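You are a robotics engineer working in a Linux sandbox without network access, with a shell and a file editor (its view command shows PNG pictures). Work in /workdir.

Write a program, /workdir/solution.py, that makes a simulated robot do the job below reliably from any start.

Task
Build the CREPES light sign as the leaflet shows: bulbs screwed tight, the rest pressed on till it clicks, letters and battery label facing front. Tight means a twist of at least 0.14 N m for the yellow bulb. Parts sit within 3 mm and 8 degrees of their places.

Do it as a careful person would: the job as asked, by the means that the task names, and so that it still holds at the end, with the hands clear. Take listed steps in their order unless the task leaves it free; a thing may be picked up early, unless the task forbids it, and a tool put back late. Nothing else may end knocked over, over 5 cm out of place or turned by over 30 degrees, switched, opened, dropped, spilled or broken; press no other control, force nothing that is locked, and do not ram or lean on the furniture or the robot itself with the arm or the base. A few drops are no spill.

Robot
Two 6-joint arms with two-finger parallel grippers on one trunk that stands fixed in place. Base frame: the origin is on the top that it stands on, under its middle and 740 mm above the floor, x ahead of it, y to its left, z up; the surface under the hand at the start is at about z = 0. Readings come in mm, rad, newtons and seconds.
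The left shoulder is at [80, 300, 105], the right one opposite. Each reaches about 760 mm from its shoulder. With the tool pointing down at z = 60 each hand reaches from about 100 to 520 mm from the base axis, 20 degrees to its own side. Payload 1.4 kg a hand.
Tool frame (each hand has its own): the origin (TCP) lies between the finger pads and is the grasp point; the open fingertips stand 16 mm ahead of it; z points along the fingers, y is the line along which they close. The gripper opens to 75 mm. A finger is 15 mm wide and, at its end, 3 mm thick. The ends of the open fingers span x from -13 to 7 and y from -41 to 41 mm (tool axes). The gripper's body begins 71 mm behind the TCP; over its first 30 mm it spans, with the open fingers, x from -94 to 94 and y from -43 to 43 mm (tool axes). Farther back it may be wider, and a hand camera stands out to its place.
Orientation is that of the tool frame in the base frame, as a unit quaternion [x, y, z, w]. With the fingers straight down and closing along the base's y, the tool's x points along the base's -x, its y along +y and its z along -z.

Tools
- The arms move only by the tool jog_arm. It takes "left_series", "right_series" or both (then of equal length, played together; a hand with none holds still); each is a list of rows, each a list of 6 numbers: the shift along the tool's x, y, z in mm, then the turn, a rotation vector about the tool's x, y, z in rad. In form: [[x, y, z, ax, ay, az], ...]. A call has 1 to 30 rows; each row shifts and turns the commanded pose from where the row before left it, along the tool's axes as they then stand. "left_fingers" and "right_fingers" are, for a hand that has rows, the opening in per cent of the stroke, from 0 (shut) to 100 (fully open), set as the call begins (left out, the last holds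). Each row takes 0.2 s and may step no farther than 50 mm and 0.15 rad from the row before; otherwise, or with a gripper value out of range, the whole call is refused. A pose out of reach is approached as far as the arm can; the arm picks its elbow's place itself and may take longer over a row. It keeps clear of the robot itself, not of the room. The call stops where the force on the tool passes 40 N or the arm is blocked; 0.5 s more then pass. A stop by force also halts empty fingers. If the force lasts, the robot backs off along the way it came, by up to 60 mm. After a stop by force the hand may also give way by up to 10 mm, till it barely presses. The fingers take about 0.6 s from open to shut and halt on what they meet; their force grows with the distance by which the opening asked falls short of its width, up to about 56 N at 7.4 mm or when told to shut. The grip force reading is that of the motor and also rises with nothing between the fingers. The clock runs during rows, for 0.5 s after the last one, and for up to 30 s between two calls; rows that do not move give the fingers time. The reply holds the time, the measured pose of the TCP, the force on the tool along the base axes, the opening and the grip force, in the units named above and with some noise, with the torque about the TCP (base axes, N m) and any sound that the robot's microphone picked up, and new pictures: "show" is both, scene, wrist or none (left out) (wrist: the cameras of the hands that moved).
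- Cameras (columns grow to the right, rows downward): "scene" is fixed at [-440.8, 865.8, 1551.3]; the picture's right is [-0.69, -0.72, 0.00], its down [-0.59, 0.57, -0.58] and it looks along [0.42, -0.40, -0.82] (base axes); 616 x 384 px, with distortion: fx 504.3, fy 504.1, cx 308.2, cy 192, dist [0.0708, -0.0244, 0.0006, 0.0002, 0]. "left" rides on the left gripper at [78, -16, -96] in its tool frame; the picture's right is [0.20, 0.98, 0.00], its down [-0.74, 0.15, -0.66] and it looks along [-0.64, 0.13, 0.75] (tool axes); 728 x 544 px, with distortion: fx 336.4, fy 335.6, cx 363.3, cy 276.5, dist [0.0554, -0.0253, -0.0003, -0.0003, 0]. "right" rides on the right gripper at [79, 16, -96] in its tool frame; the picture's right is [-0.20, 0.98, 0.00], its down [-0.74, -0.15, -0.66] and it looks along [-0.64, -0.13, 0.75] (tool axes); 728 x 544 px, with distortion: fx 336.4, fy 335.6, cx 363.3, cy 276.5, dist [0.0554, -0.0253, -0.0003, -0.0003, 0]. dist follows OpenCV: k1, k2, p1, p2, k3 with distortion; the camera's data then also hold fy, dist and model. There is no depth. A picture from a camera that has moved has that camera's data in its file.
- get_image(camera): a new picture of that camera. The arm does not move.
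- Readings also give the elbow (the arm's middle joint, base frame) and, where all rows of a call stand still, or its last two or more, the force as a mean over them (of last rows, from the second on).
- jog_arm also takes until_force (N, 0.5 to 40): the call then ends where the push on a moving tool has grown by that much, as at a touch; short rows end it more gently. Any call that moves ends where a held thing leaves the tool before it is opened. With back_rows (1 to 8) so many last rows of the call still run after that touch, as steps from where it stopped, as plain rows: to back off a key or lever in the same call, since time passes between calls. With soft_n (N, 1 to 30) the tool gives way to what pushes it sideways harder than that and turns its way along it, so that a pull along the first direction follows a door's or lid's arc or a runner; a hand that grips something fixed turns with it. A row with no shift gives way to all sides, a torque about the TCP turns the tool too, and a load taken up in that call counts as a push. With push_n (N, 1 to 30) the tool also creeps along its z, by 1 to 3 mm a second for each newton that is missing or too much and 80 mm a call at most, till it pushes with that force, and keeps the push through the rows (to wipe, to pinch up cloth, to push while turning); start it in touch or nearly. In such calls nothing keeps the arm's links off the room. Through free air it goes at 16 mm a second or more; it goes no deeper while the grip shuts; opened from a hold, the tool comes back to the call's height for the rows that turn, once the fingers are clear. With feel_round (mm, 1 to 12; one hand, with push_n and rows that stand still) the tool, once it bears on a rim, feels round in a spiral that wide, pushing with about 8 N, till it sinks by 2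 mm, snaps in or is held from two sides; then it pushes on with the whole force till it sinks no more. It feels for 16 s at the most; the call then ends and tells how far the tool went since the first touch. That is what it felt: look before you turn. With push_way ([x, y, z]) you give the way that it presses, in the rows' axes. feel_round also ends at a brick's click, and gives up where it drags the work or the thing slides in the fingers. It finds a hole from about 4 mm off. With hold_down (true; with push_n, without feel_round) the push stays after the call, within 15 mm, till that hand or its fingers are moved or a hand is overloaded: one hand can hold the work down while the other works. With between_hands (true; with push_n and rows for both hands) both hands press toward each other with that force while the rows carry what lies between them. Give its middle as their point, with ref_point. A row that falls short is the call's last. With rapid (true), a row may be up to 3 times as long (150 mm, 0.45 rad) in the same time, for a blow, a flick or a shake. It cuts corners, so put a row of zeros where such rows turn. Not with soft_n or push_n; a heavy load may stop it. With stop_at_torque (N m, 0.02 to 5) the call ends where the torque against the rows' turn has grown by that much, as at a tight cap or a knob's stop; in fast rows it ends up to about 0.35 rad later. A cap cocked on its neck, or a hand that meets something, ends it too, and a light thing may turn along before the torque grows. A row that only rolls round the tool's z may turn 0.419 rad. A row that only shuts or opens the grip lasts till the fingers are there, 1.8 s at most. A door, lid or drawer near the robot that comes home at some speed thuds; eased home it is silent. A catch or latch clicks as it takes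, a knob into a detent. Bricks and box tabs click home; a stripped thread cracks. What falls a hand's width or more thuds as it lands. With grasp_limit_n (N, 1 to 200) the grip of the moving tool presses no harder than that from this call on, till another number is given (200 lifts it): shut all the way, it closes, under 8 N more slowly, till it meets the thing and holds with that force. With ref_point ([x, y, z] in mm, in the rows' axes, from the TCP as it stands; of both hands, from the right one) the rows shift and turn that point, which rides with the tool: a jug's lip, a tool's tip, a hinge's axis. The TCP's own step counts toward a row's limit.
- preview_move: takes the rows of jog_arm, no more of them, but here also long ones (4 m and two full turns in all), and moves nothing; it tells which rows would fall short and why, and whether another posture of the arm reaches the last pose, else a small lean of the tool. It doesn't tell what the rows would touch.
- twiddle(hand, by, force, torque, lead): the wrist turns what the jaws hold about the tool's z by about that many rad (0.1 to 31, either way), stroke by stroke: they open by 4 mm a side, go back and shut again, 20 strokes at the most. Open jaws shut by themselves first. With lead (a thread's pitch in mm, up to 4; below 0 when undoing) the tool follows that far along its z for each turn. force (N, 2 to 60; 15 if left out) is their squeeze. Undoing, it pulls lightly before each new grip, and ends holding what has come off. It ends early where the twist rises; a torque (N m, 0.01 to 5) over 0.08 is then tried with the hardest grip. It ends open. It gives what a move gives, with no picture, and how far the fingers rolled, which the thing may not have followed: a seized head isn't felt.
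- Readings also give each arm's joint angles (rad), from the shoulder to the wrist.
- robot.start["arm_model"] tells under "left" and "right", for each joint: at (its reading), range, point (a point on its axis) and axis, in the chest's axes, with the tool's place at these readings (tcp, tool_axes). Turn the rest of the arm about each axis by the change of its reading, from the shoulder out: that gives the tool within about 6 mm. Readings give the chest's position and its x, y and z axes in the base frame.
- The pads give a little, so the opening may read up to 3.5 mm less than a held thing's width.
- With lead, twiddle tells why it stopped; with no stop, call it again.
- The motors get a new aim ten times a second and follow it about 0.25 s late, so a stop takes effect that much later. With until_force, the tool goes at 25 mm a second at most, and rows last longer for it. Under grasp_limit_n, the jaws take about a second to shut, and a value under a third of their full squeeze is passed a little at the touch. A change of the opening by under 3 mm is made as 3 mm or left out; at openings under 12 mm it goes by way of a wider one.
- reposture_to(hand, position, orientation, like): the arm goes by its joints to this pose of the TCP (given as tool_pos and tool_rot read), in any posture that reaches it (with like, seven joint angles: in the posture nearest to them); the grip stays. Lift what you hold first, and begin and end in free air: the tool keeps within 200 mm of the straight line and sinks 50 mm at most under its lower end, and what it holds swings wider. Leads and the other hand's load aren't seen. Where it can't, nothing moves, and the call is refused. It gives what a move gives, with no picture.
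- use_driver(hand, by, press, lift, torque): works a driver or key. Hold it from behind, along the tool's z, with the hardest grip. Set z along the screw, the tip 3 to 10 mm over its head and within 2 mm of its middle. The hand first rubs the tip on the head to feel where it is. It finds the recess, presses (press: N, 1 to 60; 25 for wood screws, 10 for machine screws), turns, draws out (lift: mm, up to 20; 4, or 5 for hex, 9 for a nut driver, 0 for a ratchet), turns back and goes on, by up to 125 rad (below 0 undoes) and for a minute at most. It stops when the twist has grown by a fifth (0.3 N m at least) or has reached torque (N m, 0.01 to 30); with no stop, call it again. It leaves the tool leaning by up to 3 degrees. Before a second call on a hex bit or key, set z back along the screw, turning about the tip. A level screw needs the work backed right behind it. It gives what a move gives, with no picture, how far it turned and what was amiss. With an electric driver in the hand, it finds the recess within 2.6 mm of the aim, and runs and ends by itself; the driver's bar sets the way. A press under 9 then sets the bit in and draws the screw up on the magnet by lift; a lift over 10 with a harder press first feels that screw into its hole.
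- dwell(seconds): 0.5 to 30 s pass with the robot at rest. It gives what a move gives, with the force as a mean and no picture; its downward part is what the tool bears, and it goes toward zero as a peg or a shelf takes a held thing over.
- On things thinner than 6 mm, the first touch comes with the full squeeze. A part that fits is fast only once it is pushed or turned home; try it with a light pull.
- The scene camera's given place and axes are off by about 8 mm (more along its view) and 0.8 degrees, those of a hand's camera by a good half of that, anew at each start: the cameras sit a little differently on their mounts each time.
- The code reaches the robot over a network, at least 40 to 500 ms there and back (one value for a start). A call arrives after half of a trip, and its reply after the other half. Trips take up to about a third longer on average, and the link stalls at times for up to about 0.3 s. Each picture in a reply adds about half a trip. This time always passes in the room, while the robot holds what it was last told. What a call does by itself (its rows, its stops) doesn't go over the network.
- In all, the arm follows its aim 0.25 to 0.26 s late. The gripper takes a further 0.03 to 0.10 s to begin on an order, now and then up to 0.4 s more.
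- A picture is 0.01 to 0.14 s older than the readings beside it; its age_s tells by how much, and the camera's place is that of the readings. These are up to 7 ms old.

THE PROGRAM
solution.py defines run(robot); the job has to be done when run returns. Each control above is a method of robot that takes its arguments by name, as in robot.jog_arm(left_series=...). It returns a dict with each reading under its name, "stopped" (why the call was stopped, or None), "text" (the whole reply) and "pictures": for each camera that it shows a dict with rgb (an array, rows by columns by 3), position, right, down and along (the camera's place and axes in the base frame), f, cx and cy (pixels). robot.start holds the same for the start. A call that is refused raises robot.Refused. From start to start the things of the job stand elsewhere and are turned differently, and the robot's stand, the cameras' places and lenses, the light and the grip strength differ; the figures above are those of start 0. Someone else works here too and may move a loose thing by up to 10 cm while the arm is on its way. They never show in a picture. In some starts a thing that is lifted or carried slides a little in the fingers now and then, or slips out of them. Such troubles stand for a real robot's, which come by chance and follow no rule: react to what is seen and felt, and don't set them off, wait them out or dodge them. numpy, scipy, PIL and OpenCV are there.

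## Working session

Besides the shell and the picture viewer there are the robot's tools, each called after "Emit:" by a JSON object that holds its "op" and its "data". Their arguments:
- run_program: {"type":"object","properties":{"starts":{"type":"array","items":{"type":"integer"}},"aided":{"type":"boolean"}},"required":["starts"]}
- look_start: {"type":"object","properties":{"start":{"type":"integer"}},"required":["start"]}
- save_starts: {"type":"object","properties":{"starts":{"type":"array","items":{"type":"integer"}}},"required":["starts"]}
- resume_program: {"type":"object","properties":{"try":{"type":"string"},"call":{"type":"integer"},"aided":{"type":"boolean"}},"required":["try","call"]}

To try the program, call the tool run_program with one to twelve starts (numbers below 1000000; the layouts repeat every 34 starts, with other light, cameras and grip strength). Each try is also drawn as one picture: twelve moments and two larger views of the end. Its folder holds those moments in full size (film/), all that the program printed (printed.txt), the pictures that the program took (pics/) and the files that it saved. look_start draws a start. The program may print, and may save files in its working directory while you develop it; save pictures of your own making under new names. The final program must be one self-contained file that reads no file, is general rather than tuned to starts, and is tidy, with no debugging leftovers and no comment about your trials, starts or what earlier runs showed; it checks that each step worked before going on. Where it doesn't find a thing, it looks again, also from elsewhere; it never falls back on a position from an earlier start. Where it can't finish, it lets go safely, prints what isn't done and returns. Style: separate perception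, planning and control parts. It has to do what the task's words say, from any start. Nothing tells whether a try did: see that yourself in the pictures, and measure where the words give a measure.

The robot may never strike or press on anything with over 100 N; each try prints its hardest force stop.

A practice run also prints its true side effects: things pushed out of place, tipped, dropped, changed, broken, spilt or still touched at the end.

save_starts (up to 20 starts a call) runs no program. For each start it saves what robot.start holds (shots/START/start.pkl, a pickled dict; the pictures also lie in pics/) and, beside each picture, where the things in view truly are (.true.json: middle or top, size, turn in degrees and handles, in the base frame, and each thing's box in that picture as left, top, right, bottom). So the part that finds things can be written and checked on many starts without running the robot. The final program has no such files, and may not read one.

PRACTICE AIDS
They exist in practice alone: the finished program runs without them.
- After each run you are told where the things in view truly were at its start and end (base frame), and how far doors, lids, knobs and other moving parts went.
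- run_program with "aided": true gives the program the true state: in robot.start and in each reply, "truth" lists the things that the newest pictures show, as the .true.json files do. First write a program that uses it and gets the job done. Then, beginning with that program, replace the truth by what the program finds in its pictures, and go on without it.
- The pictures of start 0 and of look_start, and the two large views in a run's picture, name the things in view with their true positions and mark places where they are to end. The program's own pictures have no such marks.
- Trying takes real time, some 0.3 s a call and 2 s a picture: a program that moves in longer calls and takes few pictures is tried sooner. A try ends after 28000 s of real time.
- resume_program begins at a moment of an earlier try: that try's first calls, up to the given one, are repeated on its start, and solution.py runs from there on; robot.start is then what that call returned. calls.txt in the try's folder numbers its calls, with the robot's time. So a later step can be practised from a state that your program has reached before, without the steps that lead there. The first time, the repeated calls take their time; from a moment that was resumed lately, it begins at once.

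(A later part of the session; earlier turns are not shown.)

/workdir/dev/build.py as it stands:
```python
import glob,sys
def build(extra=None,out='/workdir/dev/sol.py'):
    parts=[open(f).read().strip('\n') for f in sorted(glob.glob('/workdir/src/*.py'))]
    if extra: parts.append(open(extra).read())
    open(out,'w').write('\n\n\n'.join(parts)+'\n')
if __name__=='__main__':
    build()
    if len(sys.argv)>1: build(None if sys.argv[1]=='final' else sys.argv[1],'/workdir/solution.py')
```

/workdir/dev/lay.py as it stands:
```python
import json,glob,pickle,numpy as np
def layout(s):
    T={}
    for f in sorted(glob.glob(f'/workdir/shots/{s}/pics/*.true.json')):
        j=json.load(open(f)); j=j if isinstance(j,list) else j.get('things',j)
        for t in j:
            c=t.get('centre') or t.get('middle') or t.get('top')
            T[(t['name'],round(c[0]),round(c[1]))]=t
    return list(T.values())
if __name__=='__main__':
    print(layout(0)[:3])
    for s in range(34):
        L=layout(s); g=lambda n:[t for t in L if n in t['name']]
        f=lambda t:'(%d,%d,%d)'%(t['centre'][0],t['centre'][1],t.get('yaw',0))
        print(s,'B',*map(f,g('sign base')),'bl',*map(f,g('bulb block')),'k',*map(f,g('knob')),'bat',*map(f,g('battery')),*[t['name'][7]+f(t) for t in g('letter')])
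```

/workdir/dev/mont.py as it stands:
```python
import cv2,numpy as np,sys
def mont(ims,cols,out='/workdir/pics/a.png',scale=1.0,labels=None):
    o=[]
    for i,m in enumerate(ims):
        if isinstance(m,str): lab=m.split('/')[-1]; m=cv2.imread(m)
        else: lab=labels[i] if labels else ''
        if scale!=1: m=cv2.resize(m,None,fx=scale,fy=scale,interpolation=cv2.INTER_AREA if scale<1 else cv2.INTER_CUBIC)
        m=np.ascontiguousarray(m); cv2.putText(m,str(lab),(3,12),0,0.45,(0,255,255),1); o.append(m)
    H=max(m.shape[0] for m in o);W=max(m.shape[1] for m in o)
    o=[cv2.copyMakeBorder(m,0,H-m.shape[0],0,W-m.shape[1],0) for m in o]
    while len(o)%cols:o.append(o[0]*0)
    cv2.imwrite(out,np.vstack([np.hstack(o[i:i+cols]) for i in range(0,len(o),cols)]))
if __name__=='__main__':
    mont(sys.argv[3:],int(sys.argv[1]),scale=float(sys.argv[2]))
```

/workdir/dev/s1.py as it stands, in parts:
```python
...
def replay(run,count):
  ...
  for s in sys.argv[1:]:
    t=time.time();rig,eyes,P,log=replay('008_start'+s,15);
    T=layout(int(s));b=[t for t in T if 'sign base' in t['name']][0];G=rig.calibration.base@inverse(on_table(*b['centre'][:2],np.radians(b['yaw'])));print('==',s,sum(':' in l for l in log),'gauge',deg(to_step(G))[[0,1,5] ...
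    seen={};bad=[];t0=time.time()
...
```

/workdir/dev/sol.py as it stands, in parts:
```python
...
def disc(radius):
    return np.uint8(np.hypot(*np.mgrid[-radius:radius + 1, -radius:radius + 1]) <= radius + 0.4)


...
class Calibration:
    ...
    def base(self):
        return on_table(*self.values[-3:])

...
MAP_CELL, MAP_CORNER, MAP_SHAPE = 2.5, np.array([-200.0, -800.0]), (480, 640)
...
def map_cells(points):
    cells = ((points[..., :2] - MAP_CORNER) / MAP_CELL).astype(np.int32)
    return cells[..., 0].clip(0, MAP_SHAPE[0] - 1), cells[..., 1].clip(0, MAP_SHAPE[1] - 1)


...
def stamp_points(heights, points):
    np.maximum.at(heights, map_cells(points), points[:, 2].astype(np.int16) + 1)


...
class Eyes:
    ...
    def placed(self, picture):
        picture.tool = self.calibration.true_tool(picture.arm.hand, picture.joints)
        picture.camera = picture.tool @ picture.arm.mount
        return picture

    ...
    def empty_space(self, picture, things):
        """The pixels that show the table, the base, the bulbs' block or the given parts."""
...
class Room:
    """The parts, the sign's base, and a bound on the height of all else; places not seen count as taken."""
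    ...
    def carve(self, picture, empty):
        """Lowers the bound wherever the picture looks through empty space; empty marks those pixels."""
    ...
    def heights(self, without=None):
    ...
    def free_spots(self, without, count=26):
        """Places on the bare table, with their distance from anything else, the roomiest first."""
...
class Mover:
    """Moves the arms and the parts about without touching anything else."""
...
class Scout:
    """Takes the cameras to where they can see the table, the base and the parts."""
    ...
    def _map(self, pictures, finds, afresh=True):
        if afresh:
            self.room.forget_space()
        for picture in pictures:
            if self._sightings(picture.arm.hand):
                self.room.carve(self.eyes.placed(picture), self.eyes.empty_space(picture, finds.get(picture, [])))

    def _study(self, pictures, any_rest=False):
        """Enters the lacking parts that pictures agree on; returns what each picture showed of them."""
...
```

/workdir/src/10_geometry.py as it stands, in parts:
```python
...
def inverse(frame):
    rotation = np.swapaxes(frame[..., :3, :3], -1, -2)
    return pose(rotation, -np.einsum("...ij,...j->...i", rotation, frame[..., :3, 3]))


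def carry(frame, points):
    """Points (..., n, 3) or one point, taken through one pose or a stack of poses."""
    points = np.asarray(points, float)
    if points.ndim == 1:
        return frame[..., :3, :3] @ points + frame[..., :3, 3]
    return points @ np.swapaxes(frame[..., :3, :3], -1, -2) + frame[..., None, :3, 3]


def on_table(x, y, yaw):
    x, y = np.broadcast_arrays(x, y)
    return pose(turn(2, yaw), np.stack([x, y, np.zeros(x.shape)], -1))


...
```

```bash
        """Takes one more view and enters what it shows of lacking parts and of free space."""
        pictures = self.look(wish)
        finds = self._study(pictures, any_rest)
        for picture in pictures:
            known = [thing for thing in self.room.things if not thing.seated and self.eyes.confirms(picture, thing)]
            self._map([picture], {picture: finds.get(picture, []) + known}, afresh=False)

    def find_lost(self):
        """Looks for the parts that have gone astray, round where they last were."""
        while self.room.lost:
            thing = self.room.lost[0]
            for arm in self.rig.arms.values():
                self.mover.rise(arm, 125.0)
            near, far = (Wish(table_points(thing.middle, radius, radius / 5), 1.1 * radius + 130) for radius in (130, 260))
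            for count, wish in enumerate([near] * 3 + [far] * 3):
                if thing in self.room.lost:
                    self.look_round(wish, any_rest=count > 0)
            self.room.lost = [other for other in self.room.lost if other.kind is not thing.kind]

    def find(self, kind):
        """Looks over the table till a loose part of a kind is known, and returns those known."""
        self.find_lost()
        for count in range(12):
            if self.room.loose(kind):
                break
            self.look_round(self.table, any_rest=count % 3 == 2)
        return self.room.loose(kind)

    def read_label(self, thing):
        """Looks at the faces of the standing battery till its label tells its front and top."""
        for side in (-1, -1, 1, 1):
            face = carry(thing.pose, list(product((-15, 15), [14 * side], (10, 40, 70))))
            if not thing.oriented:
                wish = Wish(face, 210.0, side * thing.pose[:3, 1], tried=thing.views)
                for picture in self.look(wish):
                    fit, frame = self.eyes.find_nearby(picture, thing.kind, thing.pose)
                    labelled = self.eyes.read_label(picture, frame if fit.support > 0.4 else thing.pose)
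                    if labelled is not None:
                        thing.pose, thing.oriented = labelled, True
E
cat > src/82_fitting.py <<'E'
# ----------------------------------------------------------------------------------------------
# Control: pressing parts home
# ----------------------------------------------------------------------------------------------

PUSHES = (16.0, 22.0, 28.0, 34.0)


class Fitter:
    """Lines a held part up with its seat on the base, lowers it and presses it till it clicks."""

    def __init__(self, mover):
        self.mover, self.rig, self.eyes, self.room = mover, mover.rig, mover.eyes, mover.room

    def locate(self, picture, seat):
        """A seat's pose as a picture shows it, or None."""
        hold = self.mover.hold
        others = [(thing.kind.model, hold.pose if hold and thing is hold.thing else thing.pose)
                  for thing in self.room.things if thing.seated or thing.socket is not None or hold and thing is hold.thing]
        fit = self.eyes.measure(picture, self.eyes.base, self.rig.calibration.base, spread_of(1.0, 0.2),
                                [14, 9, 6, 3, 2, 1.5], others)
        if fit.support < 0.4 or fit.count < 25:
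            return None
        self.eyes.learn(picture, fit)
        return picture.camera @ fit.seen_from @ seat.frame

    def align(self, seat):
        """Brings the held part over its seat by eye; returns the pose that it is to have there."""
        hold, arm = self.mover.hold, self.mover.hold.arm
        for count in range(6):
            picture = self.eyes.picture(arm)
            self.mover.regard(picture)
            seen = self.locate(picture, seat)
            goal = self.rig.calibration.base @ seat.frame if seen is None else seen
            if hold.thing.kind.round:
                goal = goal @ pose(turn(2, heading(inverse(goal) @ hold.pose)))
            error, leeway = to_step(inverse(goal) @ hold.pose), 1.0 + 0.25 * count
            if count and seen is not None and np.hypot(*error[:2]) < 0.5 * leeway and norm(error[3:]) < 0.014 * leeway:
                return goal
            reach, tool = self.mover.reach(arm, hold.thing), hold.tool_for(goal)
            if reach.room(tool) < -0.04 or reach.hand_clearance(tool, hold.grip.width) < -5.0:
                raise NoWay(f"the {hold.thing.kind.name} has slid too far in the fingers")
            arm.correct(shift(0, 0, seat.lead + 4.0) @ tool, look=True)
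            self.mover.check_hold()
        raise Setback(f"the {hold.thing.kind.name} could not be lined up")

    def lower(self, goal, height):
        """Lowers the held part to that high over its goal; returns how high it stays."""
        hold = self.mover.hold
        hold.arm.correct(hold.tool_for(goal @ shift(0, 0, height)), (5.0, 0.03))
        self.mover.check_hold()
        return (inverse(goal) @ hold.pose)[2, 3]

    def lift_out(self, goal, seat):
        hold = self.mover.hold
        hold.arm.correct(shift(0, 0, seat.lead + 6.0 - (inverse(goal) @ hold.pose)[2, 3]) @ hold.arm.tool, look=True)
        self.mover.check_hold()

    def push(self, force, rows, **options):
        arm = self.mover.hold.arm
        arm.jog([arm.aim] * rows, push_n=force, push_way=(-arm.tool[2, :3]).round(4).tolist(), **options)
        self.mover.check_hold()

    def press_home(self, seat):
        """Presses the held part, which hangs over its seat, home and lets go of it."""
        thing = self.mover.hold.thing
        for attempt in range(3):
            goal, self.rig.heard = self.align(seat), ""
            entered = self.lower(goal, 0.0) < 0.5 * seat.lead
            if not entered and attempt:
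                self.push(12.0, 6, feel_round=3.0)
            for force in PUSHES if entered or attempt else ():
                if not self.rig.clicked:
                    self.push(force, 6)
            self.push(1.0, 5)
            if self.rig.clicked:
                thing.seated = True
                self.mover.let_go(self.rig.calibration.base @ seat.frame, opening_for(self.mover.hold.grip.width, True))
                return
            self.lift_out(goal, seat)
        raise Setback(f"the {thing.kind.name} did not click home")
E
cat > src/85_screwing.py <<'E'
# ----------------------------------------------------------------------------------------------
# Control: screwing in a bulb
# ----------------------------------------------------------------------------------------------

STROKE_GAP, SPIN_GRIP, SEAT_TWIST = 2 * GLOBE_RADIUS + 17.0, 12.0, 0.2


class Screwer:
    """Sets a bulb into its socket, starts its thread and turns it tight, stroke by stroke."""

    def __init__(self, fitter):
        self.fitter, self.mover = fitter, fitter.mover
        self.rig, self.eyes = fitter.rig, fitter.eyes

    def start_thread(self, seat, screwing=True):
        """Sets the held bulb, which hangs over a socket, on its thread, gives it a first turn and lets go."""
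        hold, arm = self.mover.hold, self.mover.hold.arm
        goal = self.fitter.align(seat)
        if self.fitter.lower(goal, -2.0) > 3.5:
            self.fitter.lift_out(goal, seat)
            raise Setback("the bulb did not go into its socket")
        if screwing:
            reach = self.mover.reach(arm, hold.thing)
            tools = stroke_from(reach, goal, hold.tool_for(goal @ shift(0, 0, -2.0)), 2 * GLOBE_RADIUS + 9.0)
            if len(tools) > 2:
                arm.jog(paced(arm.as_read(tools), FAST, True))
                self.mover.check_hold()
        hold.thing.socket = seat
        self.mover.let_go(self.rig.calibration.base @ seat.frame, STROKE_GAP, look=True)
        self.inspect(arm, hold.thing)

    def inspect(self, arm, thing):
        """Measures a bulb in its socket; returns the socket's pose and how far the bulb has still to sink."""
        picture = self.eyes.picture(arm)
        socket = self.fitter.locate(picture, thing.socket)
        socket = self.rig.calibration.base @ thing.socket.frame if socket is None else socket
        guess = socket @ shift(0, 0, thing.pose[2, 3] - thing.socket.frame[2, 3])
        others = [(self.eyes.base, socket @ inverse(thing.socket.frame))]
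        fit = fit_model(thing.kind.model, picture, inverse(picture.camera) @ guess, spread_of([1, 1, 5], [4, 4, 0.1]),
                        [20, 12, 7, 4, 2, 1.5], [(model, inverse(picture.camera) @ at) for model, at in others])
        globe = carry(inverse(socket) @ picture.camera @ fit.seen_from, [0.0, 0.0, GLOBE_CENTRE]) - GLOBE_CENTRE * UP
        if fit.support < 0.35:
            thing.socket, thing.dropped = None, True
            self.mover.room.lose(thing)
            raise Setback("the bulb is not in its socket")
        thing.pose = self.rig.calibration.base @ thing.socket.frame @ shift(0, 0, globe[2])
        return socket @ shift(*0.5 * globe[:2], 0), globe[2] + THREAD_LENGTH

    def screw_tight(self, thing):
        """Turns a bulb that stands in its socket till the twist rises, and checks that it has gone down."""
        reaches = self.mover.reaches(thing)
        hand, tools = best_stroke(reaches, thing.pose, STROKE_GAP)
        if len(tools) < 6:
            raise Setback("there is no room to turn the bulb")
        arm, planned = self.mover.working_arm(hand), thing.pose
        self.mover.travel(arm, reaches[hand].joints(reaches[hand].eased(tools[0] @ shift(0, 0, -BACK_OFF))), STROKE_GAP)
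        socket, left = self.inspect(arm, thing)
        tools = shift(*(socket @ shift(0, 0, left - THREAD_LENGTH) - planned)[:3, 3]) @ tools
        self.mover.move(arm, arm.line(arm.tool, tools[0], (12.0, 0.04)))
        twisted, sunk = False, 0.0
        for _ in range(int(np.ceil((THREAD_LENGTH + 5.0) / (tools[0, 2, 3] - tools[-1, 2, 3]))) + 1):
            stroke = shift(0, 0, -min(sunk, left)) @ tools
            stroke[:, 2, 3] = np.maximum(stroke[:, 2, 3], tools[0, 2, 3] - left)
            twisted = self.turn_stroke(arm, stroke)
            sunk += tools[0, 2, 3] - tools[-1, 2, 3]
            if twisted:
                break
        self.mover.back_off(arm, look=True)
        if self.inspect(arm, thing)[1] > 2.5 or not twisted:
            raise Setback("the bulb has not turned tight")
        thing.seated = True

    def turn_stroke(self, arm, stroke):
        """Swings the open hand back, grips the globe, turns it and opens; returns whether the twist rose."""
        nearest = np.argmin(norm(to_step(inverse(arm.tool) @ stroke)[:, 3:], axis=1))
        if nearest:
            self.mover.move(arm, paced(arm.as_read(stroke[nearest::-1]), SWIFT, True), rapid=True)
        arm.grip(0.0, grasp_limit_n=SPIN_GRIP)
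        if abs(arm.gap - 2 * GLOBE_RADIUS + 1.0) > 5.0:
            self.mover.back_off(arm, STROKE_GAP)
            raise Setback("the bulb was not gripped")
        stopped = arm.jog(paced(arm.as_read(stroke), FAST, True), stop_at_torque=SEAT_TWIST)
        arm.grip(STROKE_GAP)
        return bool(stopped)
E
cat > src/66_strokes.py <<'E'
# ----------------------------------------------------------------------------------------------
# Planning: turning a bulb, and drawing a far part nearer
# ----------------------------------------------------------------------------------------------

SWEEP_STEP = np.radians(5.0)


def swept(reach, axis, tool, gap, count):
    """A tool pose turned clockwise about a frame's z in steps, and at which of them the arm is free."""
    tools = axis @ pose(turn(2, -SWEEP_STEP * np.arange(count))) @ inverse(axis) @ tool
    joints = reach.joints(tools)
    free = (joint_room(joints) > 0.05) & (joints[:, 2] > 0.6)
    free[free] = reach.hand_clearance(tools[free], gap) > 2.0
    return tools, free


def sinking(tools):
    """The poses of a stroke as they follow the thread down."""
    tools = tools.copy()
    tools[:, 2, 3] -= np.arange(len(tools)) * SWEEP_STEP * THREAD_PITCH / (2 * np.pi)
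    return tools


def stroke_from(reach, axis, tool, gap):
    """The poses of a clockwise turn that begins at a tool pose and goes as far as it can."""
    tools, free = swept(reach, axis, tool, gap, 44)
    free[:3] = True
    return sinking(tools[:np.argmin(np.append(free, False))])


def longest_stroke(reach, axis, tool, gap):
    """The poses of the longest clockwise turn that a tool pose can make about an axis, from wherever."""
    tools, free = swept(reach, axis, tool, gap, 144)
    labels, count = ndimage.label(free)
    return tools[labels == 1 + np.argmax(np.bincount(labels)[1:])][:46] if count else tools[:0]


def best_stroke(reaches, bulb, gap):
    """The hand and the tool poses that turn a standing bulb with the fewest strokes and the least lean."""
    options = []
    for hand, lean in product(HANDS, np.radians(np.arange(-48, 49, 4))):
        tool = bulb @ pose(turn(1, np.pi + lean), GLOBE_CENTRE * UP) @ shift(0, 0, -2)
        tools = longest_stroke(reaches[hand], bulb, tool, gap)
        options.append((len(tools) - 20 * abs(lean), hand, sinking(tools)))
    return max(options, key=lambda option: option[0])[1:]


@dataclass
class Drag:
    """A tool pose with the shut fingertips on top of a part, and the pull along the table."""
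    hand: str
    tool: np.ndarray
    pull: np.ndarray


def plan_drag(reaches, kind, frame, random):
    """The steepest way to draw a part toward an arm over free table, or None."""
    skin, shell = carry(frame, kind.skin), carry(frame, kind.shell)
    top = skin[skin[:, 2] > skin[:, 2].max() - 2.5]
    contact = np.append(top[:, :2].mean(0), top[:, 2].max())
    options = []
    for hand, aside, length in product(HANDS, (0.0, -0.4, 0.4, -0.8, 0.8, -1.2, 1.2), (120.0, 70.0)):
        reach, outward = reaches[hand], contact - ARM_FOOT * [1, SIDE[hand], 1]
        azimuth = np.arctan2(outward[1], outward[0])
        pull = turn(2, azimuth + aside) @ [-length, 0.0, 0.0]
        along = pose(position=np.outer(np.linspace(0, 1, 7), pull))
        room_beside = reach.terrain.clearance(carry(along, shell * [1, 1, 0] + 9 * UP))
        if room_beside[1:].min() < min(room_beside[0], 15.0) or room_beside[-1] < 12.0:
            continue
        for tilt, roll in product(np.radians(np.arange(20, 80, 5)), (0.0, QUARTER, -QUARTER)):
            tool = pose(turn(2, azimuth) @ turn(1, np.pi - tilt) @ turn(2, roll), contact) @ shift(0, 0, -15)
            tools = np.concatenate([along @ tool, [shift(0, 0, 15) @ tool, tool @ shift(0, 0, -BACK_OFF)]])
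            if reach.room(tools).min() > 0.05 and reach.hand_clearance(tools, 0.0).min() > 4.0:
                cost = tilt + 0.3 * abs(aside) + 0.1 * abs(roll) - length / 200 + random.uniform(0, 0.1)
                options.append((cost, Drag(hand, tool, pull)))
                break
    return min(options, key=lambda option: option[0], default=(0.0, None))[1]
E
cat > src/90_job.py <<'E'
# ----------------------------------------------------------------------------------------------
# The job
# ----------------------------------------------------------------------------------------------

MOST_MOVES = 16


class Job:
    """The leaflet's steps, each tried anew from what is seen till it is done."""

    def __init__(self, robot):
        self.rig, self.kinds, self.random = Rig(robot), kit(), np.random.default_rng(0)
        self.eyes = Eyes(self.rig, self.kinds)
        self.room = Room(self.rig.calibration, self.eyes.base)
        self.mover = Mover(self.rig, self.eyes, self.room)
        self.scout = Scout(self.mover, self.random)
        self.fitter = Fitter(self.mover)
        self.screwer = Screwer(self.fitter)
        self.open_seats, self.setbacks = seats(), 0

    def build(self):
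        self.scout.survey()
        base = self.rig.calibration.base
        bulbs = np.mean([thing.middle for thing in self.scout.find(self.kinds["bulb"])] or [base[:3, 3]], 0)
        foot = ARM_FOOT * [1, np.sign(bulbs[1]), 1]
        self.open_seats[:len(SOCKETS)] = sorted(self.open_seats[:len(SOCKETS)],
                                                key=lambda seat: -norm((base @ seat.frame)[:3, 3] - foot))
        for seat in list(self.open_seats):
            self.fill(seat)

    def fill(self, seat):
        self.setbacks = 0
        for _ in range(MOST_MOVES):
            try:
                if self.advance(seat):
                    self.open_seats.remove(seat)
                    return
            except Setback as setback:
                print(f"{seat.name}: {setback}")
                self.setbacks += 1
                self.put_away()

    def advance(self, seat):
        """Brings a part one move nearer to a seat; returns whether it is fast there."""
        things = self.scout.find(self.kinds[seat.kind])
        if not things:
            raise Setback(f"no {seat.kind} was found")
        for thing in things:
            if thing.socket is seat:
                self.screwer.screw_tight(thing)
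                return True
            if seat.kind == "battery" and thing.upright and not thing.oriented:
                self.scout.read_label(thing)
        thing, chain = self.choose(things, seat)
        if not chain:
            self.make_reachable(thing, seat)
            return False
        transfer = chain[0]
        self.mover.take(thing, transfer)
        lift, place = self.lift_at(transfer.source, thing.kind), transfer.station.seat
        if place is None:
            self.mover.carry_over(transfer.target, lift, 22.0)
            self.mover.put_down(transfer.target)
        elif seat.kind == "bulb":
            self.mover.carry_over(self.wound_back(transfer.target), lift, place.lead + 10.0)
            self.screwer.start_thread(place, screwing=place is seat)
        else:
            self.mover.carry_over(transfer.target, lift, place.lead + 10.0)
            self.fitter.press_home(seat)
        return thing.seated

    @staticmethod
    def lift_at(frame, kind):
        """How far a part has to go straight up from where it rests."""
        return 24.0 if kind.name == "bulb" or carry(frame, kind.shell)[:, 2].min() > 15.0 else 12.0

    def wound_back(self, target):
        """The held bulb's pose in a socket, spun so that the hand can give it the longest first turn."""
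        hold = self.mover.hold
        reach, tool = self.mover.reach(hold.arm, hold.thing), hold.tool_for(target)
        tools = longest_stroke(reach, target, tool, opening_for(hold.grip.width, True))
        tools = tools[reach.room(shift(0, 0, 18.0) @ tools) > LEAST_ROOM] if len(tools) else tools
        return tools[min(2, len(tools) // 2)] @ hold.in_tool if len(tools) else target

    def layovers(self, thing, seat=None):
        """The stations at which a part can be left on its way."""
        kind, base = thing.kind, self.rig.calibration.base
        if kind.name == "bulb":
            taken = [other.socket for other in self.room.things if other is not thing] + [seat]
            return [Station(base @ other.frame @ SPINS, other.lead + 8.0, 0.5, other) for other in self.open_seats
                    if other.kind == "bulb" and not any(other is used for used in taken)]
        return [Station(shift(*place, 0) @ SPINS @ rest, 12.0,
                        0.002 * max(0.0, 110.0 - width) + self.random.uniform(0, 0.01 + 0.1 * self.setbacks))
                for place, width in self.room.free_spots(thing) for rest in kind.rests[:kind.layovers]
                if width > 62 or abs(rest[2, 2]) > 0.9]

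    def choose(self, things, seat):
        """The part with the cheapest chain of transfers to a seat, and that chain (empty if there is none)."""
        plans = []
        for thing in things:
            spins = SPINS if thing.kind.round else np.eye(4)[None]
            stations = [Station(thing.pose @ spins, self.lift_at(thing.pose, thing.kind)), *self.layovers(thing, seat),
                        Station(self.rig.calibration.base @ seat.frame @ spins, seat.lead + 8.0, 0.0, seat)]
            planner = TransferPlanner(thing.kind, self.mover.reaches(thing), stations, thing.shunned,
                                      direct=seat.kind != "battery" or thing.oriented)
            plans.append((*planner.plan(), thing))
        _, chain, thing = min(plans, key=lambda plan: (plan[0], foot_distance(plan[2].middle)))
        return thing, chain

    def make_reachable(self, thing, seat):
        """With no chain of transfers: draws a far part nearer, else looks for more free space."""
        far, self.setbacks = foot_distance(thing.middle) > 470, self.setbacks + 1
        low = carry(thing.pose, thing.kind.shell)[:, 2].max() < 45
        drag = plan_drag(self.mover.reaches(thing), thing.kind, thing.pose, self.random) if low else None
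        if drag and (far or self.setbacks > 2):
            self.mover.drag(thing, drag)
            return
        for centre in (thing.middle, (self.rig.calibration.base @ seat.frame)[:3, 3]):
            points = table_points(centre, 200.0, 20)
            unseen = self.room.ceiling[tuple(np.array(map_cells(points)) // 2)] > LEVELS[1]
            if unseen.any():
                self.scout.look_round(Wish(points[unseen], 300.0, tried=thing.views))

    def put_away(self):
        """After a setback: sets a held part down wherever that can be done, and lifts a hand that is low."""
        hold = self.mover.hold
        if hold is None:
            return
        thing, places = hold.thing, []
        reach, gap = self.mover.reach(hold.arm, thing), opening_for(hold.grip.width)
        for station in self.layovers(thing):
            tools = hold.tool_for(station.poses)
            room = np.minimum(reach.room(tools), reach.room(shift(0, 0, station.lift) @ tools))
            for index in np.flatnonzero(room > 0.05):
                if reach.hand_clearance(tools[index], gap) > 3.0:
                    travel = np.abs(reach.joints(tools[index]) - hold.arm.joints).max()
                    places.append((station.cost + 0.3 * travel - min(room[index], 0.2), station, station.poses[index]))
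        for _, station, target in sorted(places, key=lambda place: place[0])[:12]:
            try:
                self.mover.carry_over(target, 24.0 * (hold.pose[2, 3] < 75), station.lift + 6.0)
                if station.seat:
                    self.screwer.start_thread(station.seat, screwing=False)
                else:
                    self.mover.put_down(target)
            except Setback as setback:
                print(f"{thing.kind.name}: {setback}")
            if self.mover.hold is None:
                thing.shunned.append((hold.arm.hand, hold.grip))
                return
        raise Setback(f"the {thing.kind.name} can not be put down")

    def finish(self):
        for arm in self.rig.arms.values():
            try:
                self.mover.park(arm)
            except Setback:
                self.mover.rise(arm, TALLEST)
        if self.open_seats:
            print("Not done: " + ", ".join(seat.name for seat in self.open_seats))
        else:
            print("The sign is built.")


def run(robot):
    job = Job(robot)
    try:
        job.build()
    except Setback as setback:
        print(f"Stopped: {setback}")
    job.finish()
E
python3 - <<'E'
import sys;sys.path.insert(0,'dev')
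from ed import *
sub('00','import numpy as np\n','import numpy as np\nfrom numpy.linalg import norm\n')
sub('10','def joint_room(','''def foot_distance(points):
    """How far points lie, along the table, from the nearer arm's foot."""
    return np.linalg.norm(points[..., None, :2] - ARM_FOOT[:2] * [[1, 1], [1, -1]], axis=-1).min(-1)


def joint_room(''')
sub('30','''BLOCK_FLOOR, BLOCK_TOP = 4.0, 22.0
''','''BLOCK_FLOOR, BLOCK_TOP = 4.0, 22.0
THREAD_START, THREAD_LENGTH, THREAD_PITCH = 41.5, 11.5, 3.6
KIT_COUNTS = {"bulb": len(SOCKETS), "knob": 1, "battery": 1, **{letter: WORD.count(letter) for letter in WORD}}


@dataclass(eq=False)
class Seat:
    """A part's place on the base, and how far over it the part first meets the base."""
    name: str
    kind: str
    frame: np.ndarray
    lead: float


def seats():
    """The seats in the leaflet's order; that of a bulb is where its thread begins."""
    return [*(Seat(f"bulb {number}", "bulb", shift(x, FRONT_ROW, THREAD_START), SOCKET_RIM - THREAD_START)
              for number, x in enumerate(SOCKETS, 1)),
            Seat("knob", "knob", shift(SHAFT, FRONT_ROW, 33.5), SHAFT_TOP - 33.5),
            Seat("battery", "battery", shift(HOLDER, FRONT_ROW, LOW_STEP), HOLDER_RIM - LOW_STEP),
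            *(Seat(f"letter {number} ({letter})", letter, shift(x, BACK_ROW, HIGH_STEP), PEG_TOP - HIGH_STEP)
              for number, (letter, x) in enumerate(zip(WORD, LETTER_PLACES), 1))]
''')
sub('55','''    """A kind of part. Its first rests are the usual ones; a round one looks alike after any spin about z."""''','''    """A kind of part. It may be left in its first few rests; a round one looks alike after any spin about z."""''')
sub('55','    rests: list\n','    rests: list\n    layovers: int\n')
sub('55','Kind(letter, model, RED, rests, grips','Kind(letter, model, RED, rests, 2, grips')
sub('55','rests = [turn(0, QUARTER), np.eye(3), turn(1, QUARTER), turn(0, -QUARTER), turn(0, np.pi)','rests = [turn(0, QUARTER), np.eye(3), turn(0, -QUARTER), turn(0, np.pi), turn(1, QUARTER)')
sub('55','PALE, rests, grips','PALE, rests, 3, grips')
sub('55','turn(1, QUARTER)], grips, 40.0','turn(1, QUARTER)], 1, grips, 40.0')
sub('55','QUARTER - 0.16)], grips','QUARTER - 0.16)], 0, grips')
between('65','@dataclass\nclass Transfer:','class TransferPlanner','''@dataclass
class Station:
    """Poses in which a part may be left, how far it must go straight up there, what that costs, and the seat there."""
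    poses: np.ndarray
    lift: float
    cost: float = 0.0
    seat: Seat = None


@dataclass
class Transfer:
    """One hand takes the part from one pose and leaves it in another, at a station."""
    hand: str
    grip: Grip
    source: np.ndarray
    target: np.ndarray
    station: Station


''')
sub('65','''shunned=()):
        self.kind, self.reaches = kind, reaches''','''shunned=(), direct=True):
        self.kind, self.reaches, self.stations = kind, reaches, stations''')
sub('65','''        self.costs[self.last] += np.where([grip.firm for grip in kind.grips], 2.5 * lean ** 2, np.inf)
''','''        firm = np.array([grip.firm for grip in kind.grips])
        self.costs[self.last] += np.where(firm, 2.5 * lean ** 2, np.inf)
        self.costs[self.first] += np.where(firm & (not direct), np.inf, 0.0)
''')
sub('65','[1.2 * (other is grip) for other','[0.6 * (other is grip) for other')
sub('65','"""(source, side, grip, target) of each transfer in the cheapest chain, as far as is known."""','"""The least cost as far as is known, and (source, side, grip, target) of each transfer in that chain."""')
sub('65','        return chain\n','        return best[0], chain\n')
between('65','    def can_take','    def plan','')
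sub('65','    def plan(self):\n','    def plan(self):\n        """The cost and the transfers; there are none if no chain is possible."""\n')
sub('65','            chain = self._cheapest()','            cost, chain = self._cheapest()')
between('65','                return [Transfer(','            for index, side in doubtful','''                return cost, [Transfer(HANDS[side], self.kind.grips[grip], self.poses[source], self.poses[target],
                                       self.stations[self.station[target]]) for source, side, grip, target in chain]
''')
sub('70','FAST, STEADY, SLOW = (46.0, 0.14)','SWIFT, FAST, STEADY, SLOW = (90.0, 0.28), (46.0, 0.14)')
sub('70','''    def rows(self, ends):''','''    def rows(self, ends, longest):''')
sub('70','(49.0, 0.148))','longest)')
sub('70','rows = self.rows(ends)','rows = self.rows(ends, (147.0, 0.44) if options.get("rapid") else (49.0, 0.148))')
between('70','    def correct(','\n\nclass Rig','''    def correct(self, tool, pace=SLOW, look=False):
        """Moves the aim by as much as the tool is off a true pose."""
        ends = paced(np.array([self.aim, self.aim @ inverse(self.reading) @ self.as_read(tool)]), pace)
        return self.jog(ends + ends[-1:] * look, look=look)
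''')
sub('70','self.robot, self.reply = robot, robot.start','self.robot, self.reply, self.heard = robot, robot.start, ""')
between('70','    def call(','    def links','''    def call(self, name, **arguments):
        try:
            self.reply = getattr(self.robot, name)(**arguments)
        except self.robot.Refused as refusal:
            raise Setback(f"a move was refused: {refusal}") from None
        self.heard += str(self.reply.get("heard") or "")
        return self.reply

    @property
    def clicked(self):
        return "snap" in self.heard or "click" in self.heard

''')
between('75','    socket: int','    @property','''    socket: Seat = None
    seated: bool = False
    oriented: bool = False
    dropped: bool = False
    shunned: list = field(default_factory=list)
    views: list = field(default_factory=list)

''')
sub('75','"""A part of the kit: where it was last seen, how credibly, and the grips that failed on it."""','"""A part of the kit: where it was last seen, how credibly, and the grips and views already tried on it."""')
between('75','def within_reach','class Eyes','')
sub('75','within_reach(flat[0], 700)','foot_distance(flat[0]) < 700')
sub('75','within_reach(centre, 860)','foot_distance(centre) < 860')
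sub('75','    def learn(self, picture','''    def find_nearby(self, picture, kind, guess, others=()):
        """Fits a resting part that may be a finger's width from the guess; returns the fit and its pose."""
        near = [(model, at) for model, at in others if norm((at - guess)[:3, 3]) < 200]
        tries = [self.measure_resting(picture, kind, guess, 6.0, [20, 14, 9, 6, 3, 2], near)]
        if tries[0][0].support < 0.7:
            tries += [self.measure_resting(picture, kind, shift(x, y, 0) @ guess, 5.0, [14, 9, 6, 3, 2], near)
                      for x, y in ((10, 0), (-10, 0), (0, 10), (0, -10))]
        return max(tries, key=lambda found: found[0].support * min(found[0].count, 40))

    def find_held(self, picture, kind, gripped):
        """A held part's pose in the tool frame, and whether it has slid since it was gripped."""
        axes, point = gripped[:3, :3].T, inverse(gripped)[:3, 3]
        tight = spread_of([1.5, 0.7, 1.5], 0.5 if kind.name == "bulb" else [1.0, 1.5, 1.0], point, axes)
        firm = self.measure_held(picture, kind.model, gripped, tight, [9, 6, 3, 2, 1.5])
        wide = spread_of([6.0, 0.7, 6.0], [1.5, 2.0 if kind.name == "bulb" else 12.0, 1.5], point, axes)
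        steps = [(0, 0, 0), (0, 0, 0.2), (0, 0, -0.2), (6, 0, 0), (-6, 0, 0), (0, 6, 0)] if firm.support < 0.7 else []
        fits = [self.measure_held(picture, kind.model, gripped, wide, [16, 10, 6, 3, 2, 1.5],
                                  pose(turn(1, pitch), (x, 0, z)) @ gripped) for x, z, pitch in steps]
        loose = max(fits, key=lambda fit: fit.support * fit.count, default=firm)
        slid = loose.support > firm.support + 0.2 and loose.count > firm.count
        return picture.arm.mount @ (loose if slid else firm).seen_from, slid

    def confirms(self, picture, thing):
        """Whether a picture shows a known part where it is thought to be."""
        return self.measure_resting(picture, thing.kind, thing.pose, 2.0, [4, 2])[0].support > 0.55

    def empty_space(self, picture, things):
        """The pixels that show the table, the base, the bulbs' block or the given parts."""
        into, base = inverse(picture.camera), np.zeros_like(picture.hidden)
        empty = cv2.morphologyEx(np.uint8(picture.looks[TABLE] > 128), cv2.MORPH_OPEN, disc(2))
        picture.cover(carry(into @ self.calibration.base, self.base_skin[::7]), 3, base)
        blue = cv2.morphologyEx(np.uint8(picture.looks[BLUE] > 128), cv2.MORPH_CLOSE, disc(22))
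        empty |= base & cv2.dilate(blue, disc(6))
        for thing in things:
            picture.cover(carry(into @ thing.pose, thing.kind.shell), 5, empty)
        rim = np.c_[arc(0, 0, 36, 36, 0, 330, 12), np.full(12, 0.7 * BLOCK_TOP - BLOCK_FLOOR)]
        block = [thing.pose[:3, 3] + rim for thing in things if thing.kind.name == "bulb" and thing.upright]
        if block and np.ptp(block, (0, 1)).max() < 200:
            picture.cover(carry(into, np.vstack(block)), 3, empty)
        return cv2.morphologyEx(empty, cv2.MORPH_CLOSE, disc(3))

    def learn(self, picture''')
sub('75','and self._ends_agree(picture, fit)]','and self._ends_agree(picture, fit)]')
sub('75','        return False not in votes and (all(votes[:2]) or all(votes[2:]))','''        expected = self.calibration.sightings and apart(self.calibration.base, picture.camera @ fit.seen_from)[0] < 25
        return False not in votes and (all(votes[:2]) or all(votes[2:]) or bool(expected))''')
E
python3 dev/build.py; cd dev; python3 -c "import sol"; python3 -m pyflakes sol.py 2>&1 | head
```

```text
python3.13: No module named pyflakes
```

```bash
cd /workdir/dev; cat >> u.py <<'E'
def truemap(L,G=np.eye(4)):
    H=np.zeros(MAP_SHAPE,np.int16)
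    for t in L:
        if any(w in t['name'] for w in('leaflet','jar','sugar','bulb block')):
            c=t['centre'];T=G@on_table(c[0],c[1],np.radians(t['yaw']));g=np.mgrid[-.5:.5:300j,-.5:.5:150j].reshape(2,-1).T;z=np.ones(len(g))
            if 'jar' in t['name']: z=1.*(np.hypot(*g.T)<.5)
            if 'leaflet' in t['name']: z=np.clip((g[:,1]+.5)*1.8,0.02,1)
            stamp_points(H,carry(T,np.c_[g,z]*t['size']))
    return H
def mapim(room,H=None,spots=True):
    h=room.heights();im=cv2.applyColorMap(np.uint8(np.clip(h,0,300)*.85),cv2.COLORMAP_TURBO);im[h==0]=255;im[h>=900]=90
    im[(h==0)&(room.ceiling.repeat(2,0).repeat(2,1)>0)]=215
    if H is not None: im[cv2.morphologyEx(np.uint8(H>1),cv2.MORPH_GRADIENT,disc(1))>0]=(255,0,255)
    if spots:
        for p,d in room.free_spots(None): r,c=map_cells(p);cv2.circle(im,(int(c),int(r)),3,(0,160,0),-1)
    return np.ascontiguousarray(im[::-1,::-1][30:430,20:620])
E
cat > s3.py <<'E'
from s1 import *
ims=[]
for s in sys.argv[1:]:
    rig,eyes,P,log=replay('008_start'+s,15);t=time.time()
    room=Room(rig.calibration,eyes.base);mv=Mover(rig,eyes,room);sc=Scout.__new__(Scout);sc.mover,sc.rig,sc.eyes,sc.room=mv,rig,eyes,room
    f=sc._study(P);t1=time.time();sc._map(P,f)
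    T=layout(int(s));b=[t for t in T if 'sign base' in t['name']][0];G=rig.calibration.base@inverse(on_table(*b['centre'][:2],np.radians(b['yaw'])))
    H=truemap(T,G);h=room.heights()
    print(s,'%.0f %.0fs'%(t1-t,time.time()-t1),sum(':' in l for l in log),*['%s%.1f'%(t.kind.name[:2],t.credit) for t in room.things],'under',((H>h+15)&(H>40)).sum(),(H-h).max())
    ims.append(mapim(room,H))
mont(ims,3,scale=.8,labels=sys.argv[1:])
E
python3 s3.py 0 1 2 3 5 10 13 19 22
```

```text
0 10 1s 7 R1.5 bu1.3 S1.3 bu1.1 bu1.1 C1.1 kn0.8 bu0.8 E0.7 under 35 58
1 10 1s 9 bu1.7 S1.6 bu1.2 E1.2 bu1.1 bu1.0 R0.9 P0.9 ba0.8 kn0.5 under 0 0
2 9 1s 8 C1.8 bu1.6 bu1.1 ba0.8 bu0.7 P0.5 bu0.5 S0.4 E0.3 E0.2 under 857 266
3 10 1s 9 bu1.7 R1.6 bu1.2 bu1.2 kn1.2 bu1.1 E1.0 S0.9 E0.7 C0.5 ba0.4 P0.4 under 953 218
5 12 1s 9 bu1.8 E1.5 R1.4 kn1.3 E1.3 ba1.1 bu1.0 bu1.0 bu1.0 S0.7 C0.6 P0.4 under 10 65
10 10 1s 3 ba1.5 bu1.4 bu1.3 bu1.2 bu1.1 kn1.0 P0.8 C0.8 R0.6 E0.4 E0.3 under 1214 250
13 10 1s 9 bu2.5 ba2.0 bu1.5 S1.4 bu1.3 bu1.3 R1.1 kn0.9 C0.6 P0.5 E0.4 under 0 23
19 10 1s 9 bu1.7 ba1.5 bu1.3 bu1.3 E1.0 kn0.9 R0.8 bu0.5 C0.3 S0.3 under 0 0
22 14 1s 10 bu2.5 bu2.2 bu2.1 bu1.6 ba1.5 C1.1 P0.8 S0.8 E0.8 kn0.7 E0.6 under 0 17
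```

View /workdir/pics/a.png

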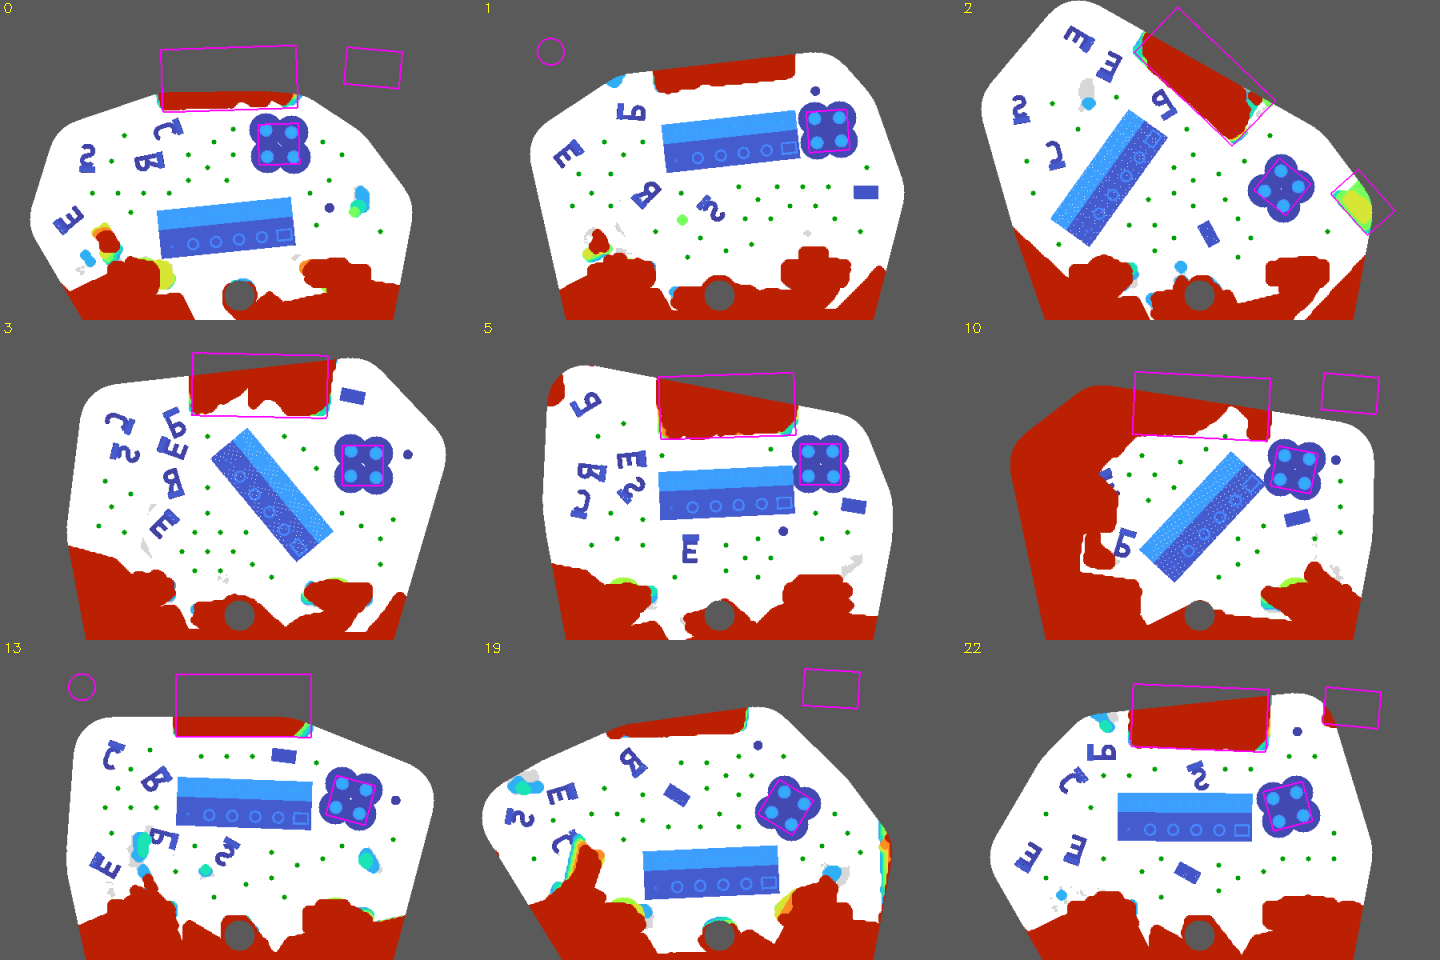

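```bash
cd /workdir/dev; cat > s4.py <<'E'
from s1 import *
ims=[]
for s in sys.argv[1:]:
    rig,eyes,P,log=replay('008_start'+s,15)
    T=layout(int(s));b=[t for t in T if 'sign base' in t['name']][0];G=rig.calibration.base@inverse(on_table(*b['centre'][:2],np.radians(b['yaw'])))
    H=truemap(T,G)[::2,::2];out=[]
    for p in P:
        room=Room(rig.calibration,eyes.base);e=eyes.empty_space(eyes.placed(p),[]);room.carve(p,e);out.append((((H>60)&(room.ceiling<=45)).sum(),p,e))
    out.sort(key=lambda o:-o[0]);print([(o[0],o[1].i) for o in out[:5]])
    for n,p,e in out[:1]:
        im=np.uint8(p.rgb[...,::-1]);v=im.copy();v[e>0]=v[e>0]*.5+[0,110,0];ims+=[im[:435],v[:435]]
mont(ims,2,scale=.7)
E
python3 s4.py 3 10 2
```

```text
[(np.int64(163), 16), (np.int64(101), 14), (np.int64(98), 18), (np.int64(27), 19), (np.int64(12), 12)]
[(np.int64(1207), 14), (np.int64(697), 5), (np.int64(686), 16), (np.int64(486), 15), (np.int64(471), 4)]
[(np.int64(155), 8), (np.int64(144), 13), (np.int64(10), 10), (np.int64(4), 5), (np.int64(1), 4)]
```

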